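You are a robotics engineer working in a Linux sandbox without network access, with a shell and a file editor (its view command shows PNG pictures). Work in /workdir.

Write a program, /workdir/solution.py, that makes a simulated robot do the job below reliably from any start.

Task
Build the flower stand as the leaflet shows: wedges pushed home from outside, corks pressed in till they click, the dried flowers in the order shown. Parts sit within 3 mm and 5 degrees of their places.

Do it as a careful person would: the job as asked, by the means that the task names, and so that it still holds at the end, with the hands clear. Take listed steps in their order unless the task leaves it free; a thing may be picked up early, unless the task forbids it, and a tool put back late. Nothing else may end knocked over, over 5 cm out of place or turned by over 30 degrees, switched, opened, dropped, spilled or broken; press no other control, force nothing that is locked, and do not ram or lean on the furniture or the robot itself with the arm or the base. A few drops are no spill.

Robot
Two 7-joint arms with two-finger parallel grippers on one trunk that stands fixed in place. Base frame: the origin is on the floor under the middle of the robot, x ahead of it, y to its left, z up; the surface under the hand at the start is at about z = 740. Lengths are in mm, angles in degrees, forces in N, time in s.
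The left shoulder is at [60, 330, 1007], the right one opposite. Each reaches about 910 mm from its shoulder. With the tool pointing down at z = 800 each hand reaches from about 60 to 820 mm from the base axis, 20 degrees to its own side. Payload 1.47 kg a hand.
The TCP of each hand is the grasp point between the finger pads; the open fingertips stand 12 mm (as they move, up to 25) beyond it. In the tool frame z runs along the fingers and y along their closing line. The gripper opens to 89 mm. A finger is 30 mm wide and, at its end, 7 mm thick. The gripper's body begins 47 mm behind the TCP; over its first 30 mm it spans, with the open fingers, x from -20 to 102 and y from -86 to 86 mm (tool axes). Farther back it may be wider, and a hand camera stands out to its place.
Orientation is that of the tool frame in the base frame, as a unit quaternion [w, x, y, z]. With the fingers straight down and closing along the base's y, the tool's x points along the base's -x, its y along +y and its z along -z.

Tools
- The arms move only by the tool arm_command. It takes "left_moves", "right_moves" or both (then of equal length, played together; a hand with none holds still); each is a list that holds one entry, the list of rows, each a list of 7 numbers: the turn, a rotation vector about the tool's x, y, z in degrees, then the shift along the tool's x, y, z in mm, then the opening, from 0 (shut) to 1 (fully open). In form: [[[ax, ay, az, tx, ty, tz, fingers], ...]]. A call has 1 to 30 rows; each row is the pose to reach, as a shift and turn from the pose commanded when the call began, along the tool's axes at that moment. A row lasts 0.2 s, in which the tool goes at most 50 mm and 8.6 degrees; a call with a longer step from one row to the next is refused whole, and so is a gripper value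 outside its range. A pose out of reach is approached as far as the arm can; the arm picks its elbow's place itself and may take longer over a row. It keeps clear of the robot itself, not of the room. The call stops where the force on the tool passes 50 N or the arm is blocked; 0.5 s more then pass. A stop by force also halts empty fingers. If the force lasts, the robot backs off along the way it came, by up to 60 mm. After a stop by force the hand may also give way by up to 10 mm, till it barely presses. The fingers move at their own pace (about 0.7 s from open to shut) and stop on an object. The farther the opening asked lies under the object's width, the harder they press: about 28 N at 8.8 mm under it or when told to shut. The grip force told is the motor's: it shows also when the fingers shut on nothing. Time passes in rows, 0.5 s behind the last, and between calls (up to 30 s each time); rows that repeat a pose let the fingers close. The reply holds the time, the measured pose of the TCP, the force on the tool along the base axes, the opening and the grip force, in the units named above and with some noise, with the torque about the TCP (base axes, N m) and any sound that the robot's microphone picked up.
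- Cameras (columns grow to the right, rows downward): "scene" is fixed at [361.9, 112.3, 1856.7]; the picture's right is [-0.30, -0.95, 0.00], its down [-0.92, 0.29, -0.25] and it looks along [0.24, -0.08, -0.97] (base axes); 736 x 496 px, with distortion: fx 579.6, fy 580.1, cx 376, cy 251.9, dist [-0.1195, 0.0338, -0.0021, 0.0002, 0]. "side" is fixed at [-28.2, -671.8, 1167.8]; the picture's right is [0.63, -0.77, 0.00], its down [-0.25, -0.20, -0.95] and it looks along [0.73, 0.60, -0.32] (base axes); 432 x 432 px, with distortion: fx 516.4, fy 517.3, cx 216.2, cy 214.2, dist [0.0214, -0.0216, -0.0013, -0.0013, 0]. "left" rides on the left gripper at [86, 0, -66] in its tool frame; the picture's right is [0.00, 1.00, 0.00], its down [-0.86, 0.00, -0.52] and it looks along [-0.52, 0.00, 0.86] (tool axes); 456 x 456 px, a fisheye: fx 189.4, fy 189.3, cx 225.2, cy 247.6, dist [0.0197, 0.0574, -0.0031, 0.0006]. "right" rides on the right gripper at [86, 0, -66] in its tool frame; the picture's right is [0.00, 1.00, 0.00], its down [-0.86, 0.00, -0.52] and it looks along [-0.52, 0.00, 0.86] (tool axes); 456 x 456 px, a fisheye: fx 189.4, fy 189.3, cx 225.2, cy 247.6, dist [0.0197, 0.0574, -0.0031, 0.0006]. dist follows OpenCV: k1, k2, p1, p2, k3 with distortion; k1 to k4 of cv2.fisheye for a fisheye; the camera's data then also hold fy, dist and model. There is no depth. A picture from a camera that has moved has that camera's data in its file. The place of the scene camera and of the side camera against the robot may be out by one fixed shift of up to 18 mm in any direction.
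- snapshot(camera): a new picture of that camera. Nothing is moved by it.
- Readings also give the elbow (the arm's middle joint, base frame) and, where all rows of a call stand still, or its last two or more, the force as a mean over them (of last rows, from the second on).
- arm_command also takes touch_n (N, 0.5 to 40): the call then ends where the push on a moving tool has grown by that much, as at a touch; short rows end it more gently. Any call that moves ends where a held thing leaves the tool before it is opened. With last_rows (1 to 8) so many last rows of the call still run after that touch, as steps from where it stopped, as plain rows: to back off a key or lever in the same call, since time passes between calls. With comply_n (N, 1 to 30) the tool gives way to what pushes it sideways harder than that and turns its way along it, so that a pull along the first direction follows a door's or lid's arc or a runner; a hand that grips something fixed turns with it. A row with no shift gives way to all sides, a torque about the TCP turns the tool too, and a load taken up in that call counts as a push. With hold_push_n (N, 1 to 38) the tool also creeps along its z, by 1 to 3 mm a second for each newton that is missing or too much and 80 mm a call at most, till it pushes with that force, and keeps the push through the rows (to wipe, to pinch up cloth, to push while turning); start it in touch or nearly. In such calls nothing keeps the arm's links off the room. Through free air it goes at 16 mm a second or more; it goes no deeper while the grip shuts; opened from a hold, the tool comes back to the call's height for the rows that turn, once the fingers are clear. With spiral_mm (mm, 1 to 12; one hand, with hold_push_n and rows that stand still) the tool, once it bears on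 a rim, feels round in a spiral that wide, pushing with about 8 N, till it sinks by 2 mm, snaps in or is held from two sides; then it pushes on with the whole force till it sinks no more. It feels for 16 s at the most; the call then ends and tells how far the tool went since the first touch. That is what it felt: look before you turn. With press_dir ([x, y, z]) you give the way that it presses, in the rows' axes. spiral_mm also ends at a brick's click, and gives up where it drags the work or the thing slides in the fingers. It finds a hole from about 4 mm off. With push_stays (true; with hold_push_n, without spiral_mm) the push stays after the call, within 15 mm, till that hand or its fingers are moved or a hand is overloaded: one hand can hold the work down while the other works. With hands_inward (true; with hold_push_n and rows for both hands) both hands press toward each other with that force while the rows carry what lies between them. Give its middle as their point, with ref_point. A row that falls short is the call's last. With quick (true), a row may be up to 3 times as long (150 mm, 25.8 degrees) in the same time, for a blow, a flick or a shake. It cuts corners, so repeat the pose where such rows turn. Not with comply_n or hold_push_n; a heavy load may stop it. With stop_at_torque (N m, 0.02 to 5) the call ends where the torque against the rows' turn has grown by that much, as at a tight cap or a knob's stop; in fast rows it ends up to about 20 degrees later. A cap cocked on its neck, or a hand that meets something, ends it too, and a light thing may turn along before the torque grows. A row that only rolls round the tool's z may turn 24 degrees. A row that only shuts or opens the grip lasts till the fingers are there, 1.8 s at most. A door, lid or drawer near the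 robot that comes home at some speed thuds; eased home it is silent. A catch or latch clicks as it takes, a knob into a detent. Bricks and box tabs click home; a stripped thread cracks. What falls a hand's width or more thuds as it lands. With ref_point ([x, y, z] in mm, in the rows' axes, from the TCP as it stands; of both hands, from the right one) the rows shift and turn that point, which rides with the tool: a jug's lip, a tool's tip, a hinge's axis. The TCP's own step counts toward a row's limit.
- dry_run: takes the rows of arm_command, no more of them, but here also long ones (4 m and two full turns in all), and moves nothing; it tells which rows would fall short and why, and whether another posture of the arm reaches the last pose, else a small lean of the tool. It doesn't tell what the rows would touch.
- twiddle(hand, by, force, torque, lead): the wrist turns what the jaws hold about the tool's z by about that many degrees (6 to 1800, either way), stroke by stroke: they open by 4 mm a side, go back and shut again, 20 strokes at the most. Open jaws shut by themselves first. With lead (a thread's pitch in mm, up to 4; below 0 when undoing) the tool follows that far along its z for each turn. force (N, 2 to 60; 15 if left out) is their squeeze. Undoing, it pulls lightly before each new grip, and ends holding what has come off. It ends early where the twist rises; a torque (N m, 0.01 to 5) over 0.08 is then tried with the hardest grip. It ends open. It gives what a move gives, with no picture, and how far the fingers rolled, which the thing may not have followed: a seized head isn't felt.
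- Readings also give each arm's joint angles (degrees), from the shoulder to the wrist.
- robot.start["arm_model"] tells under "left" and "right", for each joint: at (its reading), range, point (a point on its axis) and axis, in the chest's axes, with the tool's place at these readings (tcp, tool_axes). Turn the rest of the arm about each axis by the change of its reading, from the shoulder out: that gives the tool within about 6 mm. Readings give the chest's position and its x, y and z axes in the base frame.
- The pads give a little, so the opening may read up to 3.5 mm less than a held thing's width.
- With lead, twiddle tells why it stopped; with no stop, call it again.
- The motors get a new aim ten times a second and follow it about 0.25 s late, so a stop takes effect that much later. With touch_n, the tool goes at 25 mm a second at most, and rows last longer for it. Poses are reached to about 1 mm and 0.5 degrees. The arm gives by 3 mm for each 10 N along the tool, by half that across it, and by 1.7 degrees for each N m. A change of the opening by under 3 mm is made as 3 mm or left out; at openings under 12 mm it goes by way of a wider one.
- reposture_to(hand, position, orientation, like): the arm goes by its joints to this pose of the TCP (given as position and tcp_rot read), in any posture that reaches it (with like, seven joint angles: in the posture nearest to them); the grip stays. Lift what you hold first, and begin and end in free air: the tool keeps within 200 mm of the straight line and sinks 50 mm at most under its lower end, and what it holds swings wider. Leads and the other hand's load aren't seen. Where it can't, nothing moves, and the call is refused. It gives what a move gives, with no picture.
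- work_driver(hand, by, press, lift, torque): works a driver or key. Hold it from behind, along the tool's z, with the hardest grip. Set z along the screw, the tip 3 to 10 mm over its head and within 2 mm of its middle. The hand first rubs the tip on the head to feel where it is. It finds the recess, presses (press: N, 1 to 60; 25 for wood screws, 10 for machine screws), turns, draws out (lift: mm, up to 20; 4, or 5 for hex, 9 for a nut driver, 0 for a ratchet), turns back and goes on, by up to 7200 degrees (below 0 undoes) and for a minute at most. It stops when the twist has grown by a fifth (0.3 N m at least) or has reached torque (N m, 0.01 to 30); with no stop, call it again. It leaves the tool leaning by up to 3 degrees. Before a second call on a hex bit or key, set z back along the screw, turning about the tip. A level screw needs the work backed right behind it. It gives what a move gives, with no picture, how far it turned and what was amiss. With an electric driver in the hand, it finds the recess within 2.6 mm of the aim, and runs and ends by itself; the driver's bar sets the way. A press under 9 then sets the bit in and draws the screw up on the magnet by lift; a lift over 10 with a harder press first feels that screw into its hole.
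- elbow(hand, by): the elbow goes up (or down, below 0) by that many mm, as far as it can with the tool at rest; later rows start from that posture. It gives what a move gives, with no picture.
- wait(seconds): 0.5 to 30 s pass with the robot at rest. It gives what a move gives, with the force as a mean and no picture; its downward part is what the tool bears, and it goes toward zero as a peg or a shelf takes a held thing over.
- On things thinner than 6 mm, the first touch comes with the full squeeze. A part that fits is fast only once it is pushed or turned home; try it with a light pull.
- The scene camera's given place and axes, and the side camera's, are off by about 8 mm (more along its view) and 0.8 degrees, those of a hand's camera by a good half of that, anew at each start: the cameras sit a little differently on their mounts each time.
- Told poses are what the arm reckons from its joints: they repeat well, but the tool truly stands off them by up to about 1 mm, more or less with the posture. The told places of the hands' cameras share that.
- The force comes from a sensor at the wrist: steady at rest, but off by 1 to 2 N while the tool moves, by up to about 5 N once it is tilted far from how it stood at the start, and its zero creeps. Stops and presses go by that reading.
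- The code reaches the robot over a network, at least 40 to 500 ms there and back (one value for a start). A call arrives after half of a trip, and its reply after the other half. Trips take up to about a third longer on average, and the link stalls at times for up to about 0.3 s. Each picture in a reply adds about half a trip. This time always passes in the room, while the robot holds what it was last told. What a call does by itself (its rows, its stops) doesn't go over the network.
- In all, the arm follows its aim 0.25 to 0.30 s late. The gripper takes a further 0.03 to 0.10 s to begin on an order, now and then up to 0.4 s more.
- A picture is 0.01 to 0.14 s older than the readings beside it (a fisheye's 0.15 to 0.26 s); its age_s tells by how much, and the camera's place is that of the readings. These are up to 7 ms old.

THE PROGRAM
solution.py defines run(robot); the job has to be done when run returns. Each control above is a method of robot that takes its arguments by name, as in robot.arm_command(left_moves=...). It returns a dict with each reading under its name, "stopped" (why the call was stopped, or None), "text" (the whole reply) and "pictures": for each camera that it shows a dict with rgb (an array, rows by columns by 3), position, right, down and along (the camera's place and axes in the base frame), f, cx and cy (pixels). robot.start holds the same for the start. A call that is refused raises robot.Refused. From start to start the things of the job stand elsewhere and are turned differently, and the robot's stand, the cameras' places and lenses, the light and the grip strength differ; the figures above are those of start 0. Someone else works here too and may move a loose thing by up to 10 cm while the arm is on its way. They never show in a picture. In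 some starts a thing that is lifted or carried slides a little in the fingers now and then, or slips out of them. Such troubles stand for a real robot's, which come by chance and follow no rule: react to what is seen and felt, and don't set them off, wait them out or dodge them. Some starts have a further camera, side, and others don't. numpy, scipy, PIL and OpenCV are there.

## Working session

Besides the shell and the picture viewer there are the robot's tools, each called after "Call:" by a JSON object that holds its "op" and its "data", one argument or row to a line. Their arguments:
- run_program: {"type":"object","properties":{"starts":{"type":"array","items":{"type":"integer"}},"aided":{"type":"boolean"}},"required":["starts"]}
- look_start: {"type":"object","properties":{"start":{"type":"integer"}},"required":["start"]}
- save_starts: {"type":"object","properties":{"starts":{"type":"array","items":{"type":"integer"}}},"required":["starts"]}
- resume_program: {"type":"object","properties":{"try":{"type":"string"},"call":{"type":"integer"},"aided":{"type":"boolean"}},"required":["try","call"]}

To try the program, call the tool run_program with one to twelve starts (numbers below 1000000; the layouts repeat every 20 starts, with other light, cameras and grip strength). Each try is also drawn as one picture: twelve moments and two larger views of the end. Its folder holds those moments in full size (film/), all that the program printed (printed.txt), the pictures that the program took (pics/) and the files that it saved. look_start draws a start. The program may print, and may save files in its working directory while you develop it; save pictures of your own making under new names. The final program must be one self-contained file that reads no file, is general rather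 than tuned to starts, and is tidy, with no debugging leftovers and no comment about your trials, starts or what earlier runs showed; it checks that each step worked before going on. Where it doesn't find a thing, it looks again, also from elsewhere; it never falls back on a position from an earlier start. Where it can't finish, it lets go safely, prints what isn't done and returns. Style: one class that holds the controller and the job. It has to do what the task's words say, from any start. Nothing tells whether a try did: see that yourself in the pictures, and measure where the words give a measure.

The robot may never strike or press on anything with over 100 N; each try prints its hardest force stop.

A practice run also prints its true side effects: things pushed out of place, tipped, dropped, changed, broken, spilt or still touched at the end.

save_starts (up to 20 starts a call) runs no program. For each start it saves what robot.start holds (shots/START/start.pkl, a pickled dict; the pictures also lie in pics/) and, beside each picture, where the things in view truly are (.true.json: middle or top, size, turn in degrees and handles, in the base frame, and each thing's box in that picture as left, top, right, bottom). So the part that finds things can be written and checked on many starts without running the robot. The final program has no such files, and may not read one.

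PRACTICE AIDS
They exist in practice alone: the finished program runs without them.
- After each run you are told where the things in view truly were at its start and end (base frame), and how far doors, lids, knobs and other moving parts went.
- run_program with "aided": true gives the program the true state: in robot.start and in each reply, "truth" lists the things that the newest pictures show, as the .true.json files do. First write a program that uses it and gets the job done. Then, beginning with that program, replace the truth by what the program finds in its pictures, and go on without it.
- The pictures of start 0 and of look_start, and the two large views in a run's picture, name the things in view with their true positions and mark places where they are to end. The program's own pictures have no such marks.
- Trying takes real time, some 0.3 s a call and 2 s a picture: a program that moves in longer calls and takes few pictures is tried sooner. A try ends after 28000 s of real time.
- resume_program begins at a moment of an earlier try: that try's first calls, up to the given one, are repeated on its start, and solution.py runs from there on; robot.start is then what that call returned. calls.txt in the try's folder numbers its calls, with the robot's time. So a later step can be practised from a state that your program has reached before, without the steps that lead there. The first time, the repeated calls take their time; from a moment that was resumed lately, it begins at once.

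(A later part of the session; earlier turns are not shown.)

```bash
cd /workdir; grep -E "PLAN|SETBACK|way out|drag" runs/012_start92/log.txt | tr -s ' ' | cut -c1-130; W=200 ./lg.py 012 86 785 830 | cut -c1-200
```

```text
 101.0 PLAN post right seat 0 cost 4.6 grasp 26 [626. -5. 760.] 
 126.7 PLAN tube right seat None cost 17.7 grasp 14 [ 624. -190. 763.] park [ 569. -202. 740.]
 183.2 drag right [ 660. -112.] 167 [ 571. -118.] -163
 223.0 PLAN post right seat 1 cost 12.4 grasp 30 [527. -0. 748.] 
 268.0 drag left [ 570. -116.] -164 [493. -85.] -97
 294.1 PLAN dark rail left seat 0 cost 1.8 grasp 4 [611. 287. 761.] 
 333.7 PLAN pale rail left seat 0 cost 1.5 grasp 0 [615. 202. 761.] 
 394.2 way out wedge 1707 [2.7] []
 394.2 way out wedge 1703 [3.1] []
 394.2 PLAN wedge right seat None cost 42.9 grasp 68 loose [ 445. -489. 743.] park [446. 107. 743.]
 449.4 way out wedge 1594 [0.9] []
 449.4 way out wedge 1692 [3.5] []
 449.4 PLAN wedge right seat None cost 31.5 grasp 68 loose [ 449. -356. 743.] park [437. 29. 740.]
 523.1 PLAN wedge left seat 1 cost 4.9 grasp 5 [437. 25. 750.] 
 561.4 PLAN wedge right seat None cost 22.8 grasp 34 [440. 98. 743.] park [431. 56. 740.]
 614.7 PLAN wedge right seat 0 cost 2.7 grasp 0 [432. 61. 750.] 
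 693.1 PLAN tube right seat 1 cost 1.4 grasp 0 [ 535. -504. 786.] 
 721.0 PLAN tube right seat 2 cost 0.8 grasp 2 [ 571. -204. 786.] 
 743.5 PLAN tube right seat 3 cost 4.4 grasp 0 [ 742. -363. 786.] 
 772.0 way out tube 85 [3.2] []
 772.0 PLAN tube right seat None cost 27.0 grasp 26 loose [ 751. -552. 752.] park [ 748. -161. 752.]
 830.9 PLAN tube left seat 0 cost 7.1 grasp 13 [ 739. -116. 752.] 
 868.3 PLAN cork right seat 3 cost 1.3 grasp 2 [ 565. -399. 760.] 
 914.5 PLAN cork right seat 1 cost 1.1 grasp 6 [ 521. -258. 758.] 
 950.9 PLAN cork right seat 0 cost 1.4 grasp 2 [ 450. -271. 750.] 
 957.9 SETBACK the cork is not where it was
 973.4 PLAN cork right seat 0 cost 3.3 grasp 4 [ 590. -479. 760.] 
1068.0 PLAN cork right seat 2 cost 2.1 grasp 9 [ 450. -271. 750.] 
1074.7 SETBACK the cork is not where it was
1175.9 PLAN cork right seat 2 cost 2.2 grasp 2 [ 450. -271. 750.] 
1183.8 SETBACK the cork is not where it was
1282.5 PLAN cork right seat 2 cost 2.8 grasp 6 [ 450. -271. 750.] 
1289.6 SETBACK the cork is not where it was
1320.0 PLAN cork right seat 2 cost 2.0 grasp 8 [ 451. -270. 750.] 
1324.9 SETBACK the cork is not where it was
1344.3 way out cork 463 [3.2] []
1344.3 PLAN cork left seat None cost 64.9 grasp 24 loose [ 453. -271. 754.] park [571. 413. 754.]
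1410.5 way out cork 526 [1.3] []
1410.5 PLAN cork left seat None cost 63.6 grasp 24 loose [570. 412. 755.] park [748. 381. 754.]
1456.7 way out cork 494 [1.6] []
1456.7 PLAN cork left seat None cost 64.5 grasp 24 loose [747. 381. 755.] park [771. 345. 754.]
1507.8 way out cork 485 [1.7] []
1507.8 PLAN cork left seat None cost 64.5 grasp 24 loose [771. 341. 755.] park [714. 433. 754.]
1556.5 way out cork 489 [1.2] []
1556.5 PLAN cork left seat None cost 64.0 grasp 22 [714. 433. 755.] park [664. 376. 754.]
1617.6 way out cork 493 [1.4] []
1617.6 PLAN cork left seat None cost 63.5 grasp 24 loose [665. 377. 755.] park [686. 397. 754.]
1662.5 way out cork 502 [1.1] []
1662.5 PLAN cork left seat None cost 62.6 grasp 22 [686. 398. 755.] park [696. 370. 754.]
1712.7 way out cork 486 [1.6] []
1712.7 PLAN cork left seat None cost 64.2 grasp 24 loose [697. 370. 755.] park [624. 397. 754.]
1760.5 SETBACK debug time limit
790 #365 r r22 [261.1 -460.9 1080.4] l0 w 0.0
796 #366 l r24 [447.5 241. 830.8] l12 w 15.5
#367Ll  k71 confirm lavender edges 0.63 fill 0.78 moved 3.1
 confirm lavender (442.9 202.1 752.8) y-95 t88L ERR[-1.1 -4.9 7.8 y0 t-0]
799 #368 l r14 t3 [445.1 225.1 772.4] l13 w 15.5
801 #369 l r1 [446.1 225.5 774.1] l13 F [0.1, 1.7, 3.9] w 0.0 stopped in row 1 (left hand): the force on the tool passed its limit at 50 N (the readings are from after the
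803 #370 l r7 [446.2 238.2 831.4] l13 w 15.8
 SETBACK the fingers missed the lavender
806 #371 l r12 [452.2 281.6 965.7] l0 F [0.5, 1.5, 0.8] w 88.8
#372Ll 810 #373 l r18 [429. 262.2 965.2] l0 w 88.8
#374Ll 815 #375 l r18 [452. 242.8 964.6] l0 w 88.8
#376Ll  k72 search lavender 71 68 [454.3 266.4 747.2] fill 0.94 edges 0.58 True
 inspect lavender (447.2 206.7 744.8) y68 t88L ERR[-0.8 -0.3 -0.2 y0 t-0]
 PLAN lavender left seat 0 cost 8.5 grasp 4 [454. 266. 747.]
818 #377 l r8 [449. 221.6 827.] l2 F [0.9, 1.5, 1.0] w 15.5
#378Ll  k73 confirm lavender edges 0.67 fill 0.84 moved 1.4
 confirm lavender (448.2 207.3 744.8) y-96 t88L ERR[0.2 0.3 -0.2 y0 t-0]
822 #379 l r14 t3 [450.4 225.2 766.3] l2 F [0.5, 1.9, 1.2] w 15.5
823 #380 l r2 t2 [450.4 225.4 765.8] l2 F [0.6, 1.7, 0.9] w 15.5 TOUCH2
824 #381 l r1 [450.4 225.5 765.8] l2 F [0.6, 1.7, 1.0] w 2.6
826 #382 l r5 [450.1 224.8 810.5] l2 w 2.6
828 #383 l r6 [449.8 225.3 936.5] l2 w 2.6
829 #384 l repost [471.1 205.5 920.9] l40 F [0.5, 1.6, 0.9] w 2.6
```

```bash
cd /workdir && ls && wc -l src/*.py && cat src/60_job.py
```

```text
__pycache__
build.py
cam.py
dev.py
exp_kin.py
exp_phys.py
exp_survey.py
explore1.py
lg.py
m2.sh
mkphys.py
mock.py
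mont.py
pics
py
replay.py
run2.sh
runs
shots
solution.py
src
src_bak1
src_bak2
src_bak3
src_bak4
src_bak5
src_bak6
src_bak7
start0
tmp
truth.py
   107 src/00_head.py
   130 src/10_build.py
    84 src/12_kit.py
    37 src/14_tint.py
    58 src/15_free.py
   102 src/17_grasp.py
    15 src/25_init.py
    70 src/30_arm.py
   210 src/32_move.py
   217 src/40_see.py
   215 src/45_find.py
    94 src/50_world.py
   225 src/52_track.py
   248 src/55_plan.py
   371 src/60_job.py
    63 src/80_dbg.py
     4 src/90_run.py
    22 src/91_dbgrun.py
  2272 total

    # ------------------------------------------------------------ taking and putting

    def close_on(self, hand, grasp, goal, floor=0.0):
        """Goes from the stand-off to a grasp and shuts the fingers; returns whether they hold that width.

        Fingertips that would end just above the floor of a thin thing feel for it first.
        """
        if self.feel(hand, 3, goal @ shift(z=-40), goal) < 2.5 or self.feel(hand, 4, goal) < 2.5:
            gap = carry(self.tool(hand), oblong(30, grasp.width, fingertip(grasp.width)))[:, 2].min() - floor
            if 0.5 < gap < 4:
                self.go(hand, moved(self.tool(hand), -gap * Z), pace=1, touch_n=2)
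            self.grip(hand, 0)
            if grasp.least < self.width(hand) < grasp.width + 3:
                return True
        self.let_go(hand, grasp.opening)
        return False

    def let_go(self, hand, opening):
        self.load, self.openings[hand], tool = None, opening, self.tool(hand)
        self.go(hand, tool, tool, tool @ shift(z=-STAND_OFF), pace=16)

    def pick(self, move):
        thing, hand, grasp = move.thing, move.hand, move.grasp
        thing.pose, self.openings[hand] = move.pose, grasp.opening
        self.confirm(thing, self.look_from(hand, thing.pose @ grasp.pose @ shift(z=-STAND_OFF)))
        goal, floor = thing.pose @ grasp.pose, self.relief(self.known(thing))[0].ravel()[cells(self.middle(thing))]
        thin = thing.kind in ('wedge', 'sign', *FLOWERS) and abs(thing.pose[2, 2]) < 0.5
        if not self.close_on(hand, grasp, goal, floor * thin):
            thing.misses += 1
            self.lose(thing)
            raise RuntimeError(f'the fingers missed the {thing.kind}')
        taken = grasp.pose @ pose((inverse(goal) @ self.tool(hand))[:3, 3] * (1, 0, 1))
        self.load = Record(thing=thing, hand=hand, grasp=Record(**{**vars(grasp), 'pose': taken}), taken=taken,
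                           handicap=0, missed=False)
        thing.home, thing.misses = False, 0
        self.go(hand, moved(self.tool(hand), 45 * Z), pace=12)

    def park(self, move):
        """Puts the load down on the table, to be taken in another way."""
        thing, hand, grasp = self.load.thing, self.load.hand, self.load.grasp
        goal = move.place @ grasp.pose
        self.travel(hand, moved(goal, 25 * Z))
        self.feel(hand, 3, moved(goal, -5 * Z))
        self.let_go(hand, grasp.opening)
        self.lose(thing)

    def aim(self, move, short, aside=0.0):
        """The tool's pose with the load so far short of its seat."""
        return self.seat_pose(move.thing.kind, move.seat, short) @ shift(y=aside) @ move.symmetry @ self.load.grasp.pose

    def stand_in_view(self, hand, tool):
        """How many of the stand's edge samples the camera would see with the loaded tool at this pose."""
        lens = self.robot.start['pictures'][hand]
        view = Record(pose=tool @ self.mounts[hand], lens=lens, rgb=lens['rgb'],
                      gripper=Record(pose=tool, shape=gripper_shape(round(self.width(hand)))))
        return sum(self.visible_edges(view, thing, self.known(thing, self.load.thing)).trust.sum()
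                   for thing in self.stand())

    def sight_from_beside(self, hand):
        """Holds the load to one side, and if need be higher or farther back, for the camera to see the stand."""
        tool, heights = self.tool(hand), self.relief(self.obstacles())[-1]
        shifts = np.array([side * tool[:3, 1] + away for away in (0, 90 * Z, -90 * tool[:3, 2]) for side in (-60, 60)])
        ways = np.array([[moved(tool, share * by) for share in (0.3, 0.5, 0.75, 1)] for by in shifts])
        costs = self.reach_costs(hand, ways[:, -1], heights) + norm(shifts) / 8
        costs += [max(0, 130 - self.stand_in_view(hand, way[-1])) / 6 for way in ways]
        costs[[self.headroom(heights, way, self.bulk(hand)).min() < 3 for way in ways]] = np.inf
        self.log('beside', costs.round(1), [round(self.stand_in_view(hand, way[-1])) for way in ways])  #DBG
        if costs.min() < np.inf:
            self.follow(hand, ways[costs.argmin(), -1])
        self.sight([self.look(hand)])
        self.follow(hand, tool)

    def line_up(self, move):
        """Looks and corrects till the load hangs before its seat."""
        hand, start = move.hand, norm(STEPS[move.thing.kind].entry)
        for _ in range(4):
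            if 'rail' in move.thing.kind or not self.sight([self.look(hand)]):
                self.sight_from_beside(hand)
            if apart(self.tool(hand), self.aim(move, start)) < 2.5:
                return
            if apart(self.tool(hand), self.aim(move, start)) > 12:
                raise RuntimeError('the stand or the load has moved')
            self.go(hand, self.aim(move, start))

    def lower_in(self, move, attempt, aside):
        """Lowers the load into its seat; returns whether it went in, or else lifts it off the rim.

        A rail that lands on one post swings in the fingers under a light push, so it is first dipped a little only.
        """
        hand, kind, short = move.hand, move.thing.kind, move.grasp.short
        start, across = norm(STEPS[kind].entry), unit(np.cross(self.tool(hand)[:3, 1], Z))
        aside = aside @ (across, np.cross(Z, across))
        over, dipped, goal = (moved(self.aim(move, height), aside) for height in (start - 7, start - 16, short or -3))
        self.go(hand, over, pace=5)
        unloaded, left, enough = self.force(hand)[2], np.inf, {'tube': 15, 'sign': 7.5 - short}.get(kind, 7.5)
        if 'rail' not in kind or self.feel(hand, 4, dipped) < 2.5 and self.force(hand)[2] < unloaded + 1.3:
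            left = self.feel(hand, 3 if kind in FLOWERS else 5, goal)
            if left > 6 and kind not in FLOWERS:
                left = self.feel(hand, 7, goal)
            if left > enough and attempt % 2 and kind in ('post', 'sign'):
                self.push_down(hand, 7, spiral_mm=3)
                self.go(hand, moved(self.tool(hand), 3.5 * Z))
                left = self.tool(hand)[2, 3] - goal[2, 3]
        self.log('lowered', move.thing.kind, 'left %.1f' % left, aside.round(1))  #DBG
        if left < enough:
            return True
        self.go(hand, moved(self.tool(hand), (over[2, 3] + 7 - self.tool(hand)[2, 3]) * Z), pace=15)
        return False

    def stands_out(self, wedge, seat):
        """How far a wedge is from being home."""
        return (inverse(self.seat_pose('wedge', seat)) @ wedge.pose)[0, 3]

    def slide_in(self, move, attempt, aside):
        """Slides a wedge into its post; returns whether it went in, or else draws it back.

        After a miss its tip first feels for the top of the rail. The stand yields before a wedge that misses, so it
        is the camera that tells.
        """
        hand, way, rise = move.hand, self.seat_pose('wedge', move.seat)[:3, 0], aside[1]
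        before, goal = (self.aim(move, short, aside[0]) for short in (28, move.grasp.short))
        if attempt:
            self.go(hand, moved(self.tool(hand), 5 * Z), moved(before, 5 * Z), pace=5)
            if self.go(hand, moved(before, -8 * Z), pace=1.5, touch_n=2.5) > 1.5:
                rise += (self.tool(hand) - before)[2, 3] + 2
        self.go(hand, moved(before, rise * Z), pace=5)
        self.feel(hand, 5, moved(before, rise * Z - way), moved(goal, rise * Z))
        self.sight([self.look(hand)], *[moved(self.plinth.pose, -pushed * way) for pushed in range(4, 30, 4)])
        out = self.stands_out(move.thing, move.seat)
        self.log('wedge out %.1f rise %.1f' % (out, rise), aside)  #DBG
        if out > 11.5:
            self.go(hand, moved(self.tool(hand), (34 - out) * (way + Z / 16)), pace=10)
        return out <= 11.5

    def seat(self, move):
        """Puts the load in its seat, lets go of it and makes sure that it stays there."""
        thing, hand = move.thing, move.hand
        self.travel(hand, self.aim(move, norm(STEPS[thing.kind].entry)))
        for attempt, aside in enumerate(STEPS[thing.kind].asides):
            self.line_up(move)
            if (self.slide_in if thing.kind == 'wedge' else self.lower_in)(move, attempt, aside):
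                break
            self.load.missed = True
        else:
            self.load.handicap += 30
            raise RuntimeError(f'the {thing.kind} does not go in')
        self.load, thing.seat = None, move.seat
        thing.short = self.stands_out(thing, move.seat) if thing.kind == 'wedge' else 0
        self.let_go(hand, 2 * thing.shape.corners[:, 0].max() + 5 if thing.kind in FLOWERS else move.grasp.opening)
        self.check_seated([thing], [self.look(hand)])

    # ------------------------------------------------------------ the steps

    def drag(self, post):
        """Slides the plinth, by a post that stands in it, to where both hands can work on it."""
        plan = self.plan_drag(post)
        if plan:
            hand, grasp, way = plan
            grip, self.openings[hand] = STEPS['post'].seats[post.seat] @ grasp.pose, grasp.opening
            self.log('drag', hand, way[0][:2, 3].round(), round(heading(way[0][:, 0])), way[-1][:2, 3].round(), round(heading(way[-1][:, 0])))  #DBG
            self.rest(other_hand(hand))
            self.sight([self.look_from(hand, self.plinth.pose @ grip @ shift(z=-STAND_OFF))])
            if apart(self.plinth.pose, way[0]) > 5:
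                raise RuntimeError('the stand has moved')
            if not self.close_on(hand, grasp, self.plinth.pose @ grip):
                self.lose(post)
                raise RuntimeError('the fingers missed the post')
            start = self.tool(hand)
            self.go(hand, *[moved(place @ grip, (start - place @ grip)[2, 3] * Z) for place in way[1:]], pace=25)
            for thing in self.stand():
                thing.pose = self.tool(hand) @ inverse(start) @ thing.pose
            self.let_go(hand, grasp.opening)
            self.check_seated([post], [self.look(hand)])
        post.home = True

    def work_on(self, thing, options, *left_out):
        """Brings a hand over a seated part; returns it with its grasp and the pose at which it does its work."""
        symmetries = thing.shape.symmetries
        hand, grasp, k = self.best_hold(self.seat_pose(thing.kind, thing.seat) @ symmetries, options,
                                        self.relief(self.known(thing, *left_out)))
        self.openings[hand], grip = grasp.opening, symmetries[k] @ grasp.pose
        goal = self.seat_pose(thing.kind, thing.seat) @ grip
        self.check_seated([thing], [self.look_from(hand, goal @ shift(z=-40))])
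        if apart(goal, self.seat_pose(thing.kind, thing.seat) @ grip) > 12:
            raise RuntimeError('the stand has moved')
        return hand, grasp, self.seat_pose(thing.kind, thing.seat) @ grip

    def pinch(self, wedge):
        """Pushes a wedge home, with one finger on its head and the other behind the post.

        That may jolt the other wedge loose, which therefore gets a second push.
        """
        hand, grasp, goal = self.work_on(wedge, PINCHES, self.holder('wedge', wedge.seat))
        if wedge.short > 3 or self.stands_out(wedge, wedge.seat) > 3:
            for other in self.of_kind('wedge'):
                if other.home:
                    other.short, other.home = 2.5, False
        self.log('pinch out %.1f' % self.stands_out(wedge, wedge.seat))  #DBG
        if self.feel(hand, 4, goal @ shift(z=-25), goal) < 2.5:
            self.grip(hand, 0)
            for _ in range(3):
                if self.width(hand) > 31.5:
                    self.grip(hand, self.width(hand) + 6)
                    self.grip(hand, 0)
        width = self.width(hand)
        self.let_go(hand, grasp.opening)
        self.log('pinched', width)  #DBG
        if width < 27:
            self.lose(wedge)
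        if not 27 <= width < 31.5:
            raise RuntimeError('the wedge is not home')
        wedge.short, wedge.home = 0, True
        self.check_seated([wedge], [self.look(hand)])

    def nudge(self, wedge):
        """Pushes a wedge home with the side of the shut fingers, for the tubes leave no room behind the post."""
        hand, grasp, beside = self.work_on(wedge, NUDGES)
        self.log('nudge out %.1f' % self.stands_out(wedge, wedge.seat))  #DBG
        if self.feel(hand, 4, beside) < 2.5:
            self.grip(hand, 0)
            self.feel(hand, 5, moved(beside, -(NUDGE + 2.5) * self.seat_pose('wedge', wedge.seat)[:3, 0]))
            self.go(hand, beside, pace=8)
        self.let_go(hand, grasp.opening)
        self.check_seated([wedge], [self.look(hand)])
        self.log('nudged %.1f' % self.stands_out(wedge, wedge.seat))  #DBG
        if self.stands_out(wedge, wedge.seat) > 1.5:
            raise RuntimeError('the wedge is not home')
        wedge.short, wedge.home = 0, True
        self.jolted = [other for other in self.jolted if other is not wedge]

    def press(self, cork):
        """Presses a cork in, ever harder, till it clicks, and aims against the way in which the push bends the arm.

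        The snap jolts the wedges, so each is down for up to two nudges at the end.
        """
        hand, _, goal = self.work_on(cork, PRESSES)
        self.clicked, self.jolted, last = False, 2 * self.of_kind('wedge'), 0
        if self.feel(hand, 3, moved(goal, 15 * Z), moved(goal, -4 * Z)) < 8:
            inward = unit((self.shoulder(hand) - goal[:3, 3]) * (1, 1, 0))
            for force in (16, 27, 38):
                if not self.clicked:
                    self.push_down(hand, force, 0.15 * (force - last) * inward)
                    last = force
            if not self.clicked:
                self.go(hand, moved(self.tool(hand), -4 * Z), moved(self.tool(hand), -4 * Z), pace=1)
        self.go(hand, moved(self.tool(hand), 0.5 * last * Z), moved(self.tool(hand), (30 + 0.5 * last) * Z), pace=10)
        self.log('pressed', last, self.clicked)  #DBG
        if not self.clicked:
            raise RuntimeError('the cork did not click')
        cork.home = True

    def fetch(self, things):
        """Brings one of these parts to a seat, or a stage nearer to it, or out of the way."""
        if any(map(self.doubt, things)):
            return
        for parks in (0, 250):
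            move = min((self.plan(thing, parks) for thing in things), key=lambda move: move.cost + 8 * move.pose[2, 2])
            if move.cost < DETOUR + 4:
                break
        if not self.load and (move.cost > 3 * DETOUR or move.thing.misses > 1):
            other = min(map(self.way_out, things), key=lambda move: move.cost)
            move = other if other.cost < np.inf else move
            if self.doubt(move.thing):
                return
        self.log('PLAN', move.thing.kind, move.hand, 'seat', move.seat, 'cost %.1f' % move.cost, 'grasp', [g is move.grasp for g in GRASPS[move.thing.kind] + [move.grasp]].index(True), 'loose' * (move.grasp.least == 2), self.middle(move.thing).round(), 'park %s' % move.place[:3, 3].round() if move.seat is None else '')  #DBG
        if move.cost == np.inf:
            for thing in things:
                thing.clear = False
            raise RuntimeError(f'no way was found to move the {move.thing.kind}')
        if not self.load:
            self.pick(move)
        (self.park if move.seat is None else self.seat)(move)

    def doubt(self, thing):
        """Has a thing looked at closely, with its like beside it, unless it is upright and not tiny; tells if so."""
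        plain = thing.kind != 'wedge' and thing.pose[2, 2] > 0.99 and (thing.level or thing.kind in FLOWERS)
        if self.load or thing.clear or plain:
            return False
        place = self.middle(thing)
        for other in self.known(*self.stand()):
            if other.kind == thing.kind and norm(self.middle(other) - place) < 40:
                self.lose(other)
        return True

    def check_stand(self):
        """Looks at the whole stand from two sides, and makes sure that every part is in its place."""
        hand, tools = self.vantages(HANDS, carry(self.plinth.pose, (0, -15, 90)), 2, (25, 45), (115, 160, 210))
        self.check_seated(self.stand()[1:], [self.look_from(hand, tool) for tool in tools])
        self.log('wedges', [round(self.stands_out(wedge, wedge.seat), 1) for wedge in self.of_kind('wedge')])  #DBG
        self.jolted = [wedge for wedge in self.of_kind('wedge') if self.stands_out(wedge, wedge.seat) > 1.8]
        if self.jolted:
            raise RuntimeError('a wedge is not home')

    def clutter(self):
        """The loose parts that lie on the plinth or lean on it."""
        to_plinth = inverse(self.plinth.pose)
        return [thing for thing in self.known(*self.stand()) if thing.kind in STEPS
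                and (np.abs(carry(to_plinth @ thing.pose, thing.shape.cloud)[:, :2]) < (120, 48)).all(1).any()]

    def open_step(self):
        """The kind of part that the leaflet asks for next, and the seated part of it that isn't yet home."""
        for kind in STEPS:
            loose = [thing for thing in self.of_kind(kind) if thing.seat is not None and not thing.home
                     and kind in ('post', 'wedge', 'cork')]
            if loose or self.free_seats(kind):
                return kind, (loose or [None])[0]
        return None, None

    def next_step(self):
        """Does what is next to do; returns whether the stand is done."""
        lost = [thing for thing in self.things if thing.pose is None and thing.last is not None]
        kind, loose = self.open_step()
        due = [thing for thing in self.known(*self.stand()) if thing.kind == kind]
        if self.load:
            self.fetch([self.load.thing])
        elif self.plinth.pose is None or any(thing.kind in FLAT_THINGS for thing in lost):
            self.survey()
        elif lost:
            self.inspect(lost[0])
        elif kind and not (loose or due):
            self.survey()
        elif self.clutter():
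            self.fetch(self.clutter())
        elif loose:
            push = self.pinch if len(self.free_seats('tube')) == len(TUBE_X) else self.nudge
            {'post': self.drag, 'wedge': push, 'cork': self.press}[kind](loose)
        elif kind:
            self.fetch(due)
        elif self.jolted:
            self.nudge(self.jolted.pop())
        else:
            self.check_stand()
            return True
        return False

    def withdraw(self):
        """Puts down what a hand still holds, and takes both hands clear."""
        for hand in HANDS * 2:
            try:
                if self.load:
                    move = self.plan(self.load.thing, 250)
                    self.park(move) if move.cost < np.inf else self.set_down()
                self.rest(hand)
            except Exception as trouble:
                print('While withdrawing:', trouble)

    def set_down(self):
        hand = self.load.hand
        self.feel(hand, 3, moved(self.tool(hand), (TABLE - self.tool(hand)[2, 3]) * Z))
        self.let_go(hand, self.load.grasp.opening)

    def build(self):
        done, trouble = False, 'too many steps'
        for _ in range(200):
            try:
                done = self.next_step()
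            except Exception as setback:
                self.setbacks, trouble = self.setbacks + 1, setback
                self.log('SETBACK', setback, *[] if type(setback) is RuntimeError else ['CRASH', __import__('traceback').format_exc()])  #DBG
                if self.load:
                    self.load.handicap += 6
            if done or self.setbacks > 25:
                break
        self.setbacks, self.giving_up = 0, True
        self.withdraw()
        if done:
            print('The flower stand is built.')
        else:
            left = [kind for kind in STEPS if self.free_seats(kind) or kind == self.open_step()[0]]
            print(f'Not done: {", ".join(left) or "the last check"} ({trouble}).')
```

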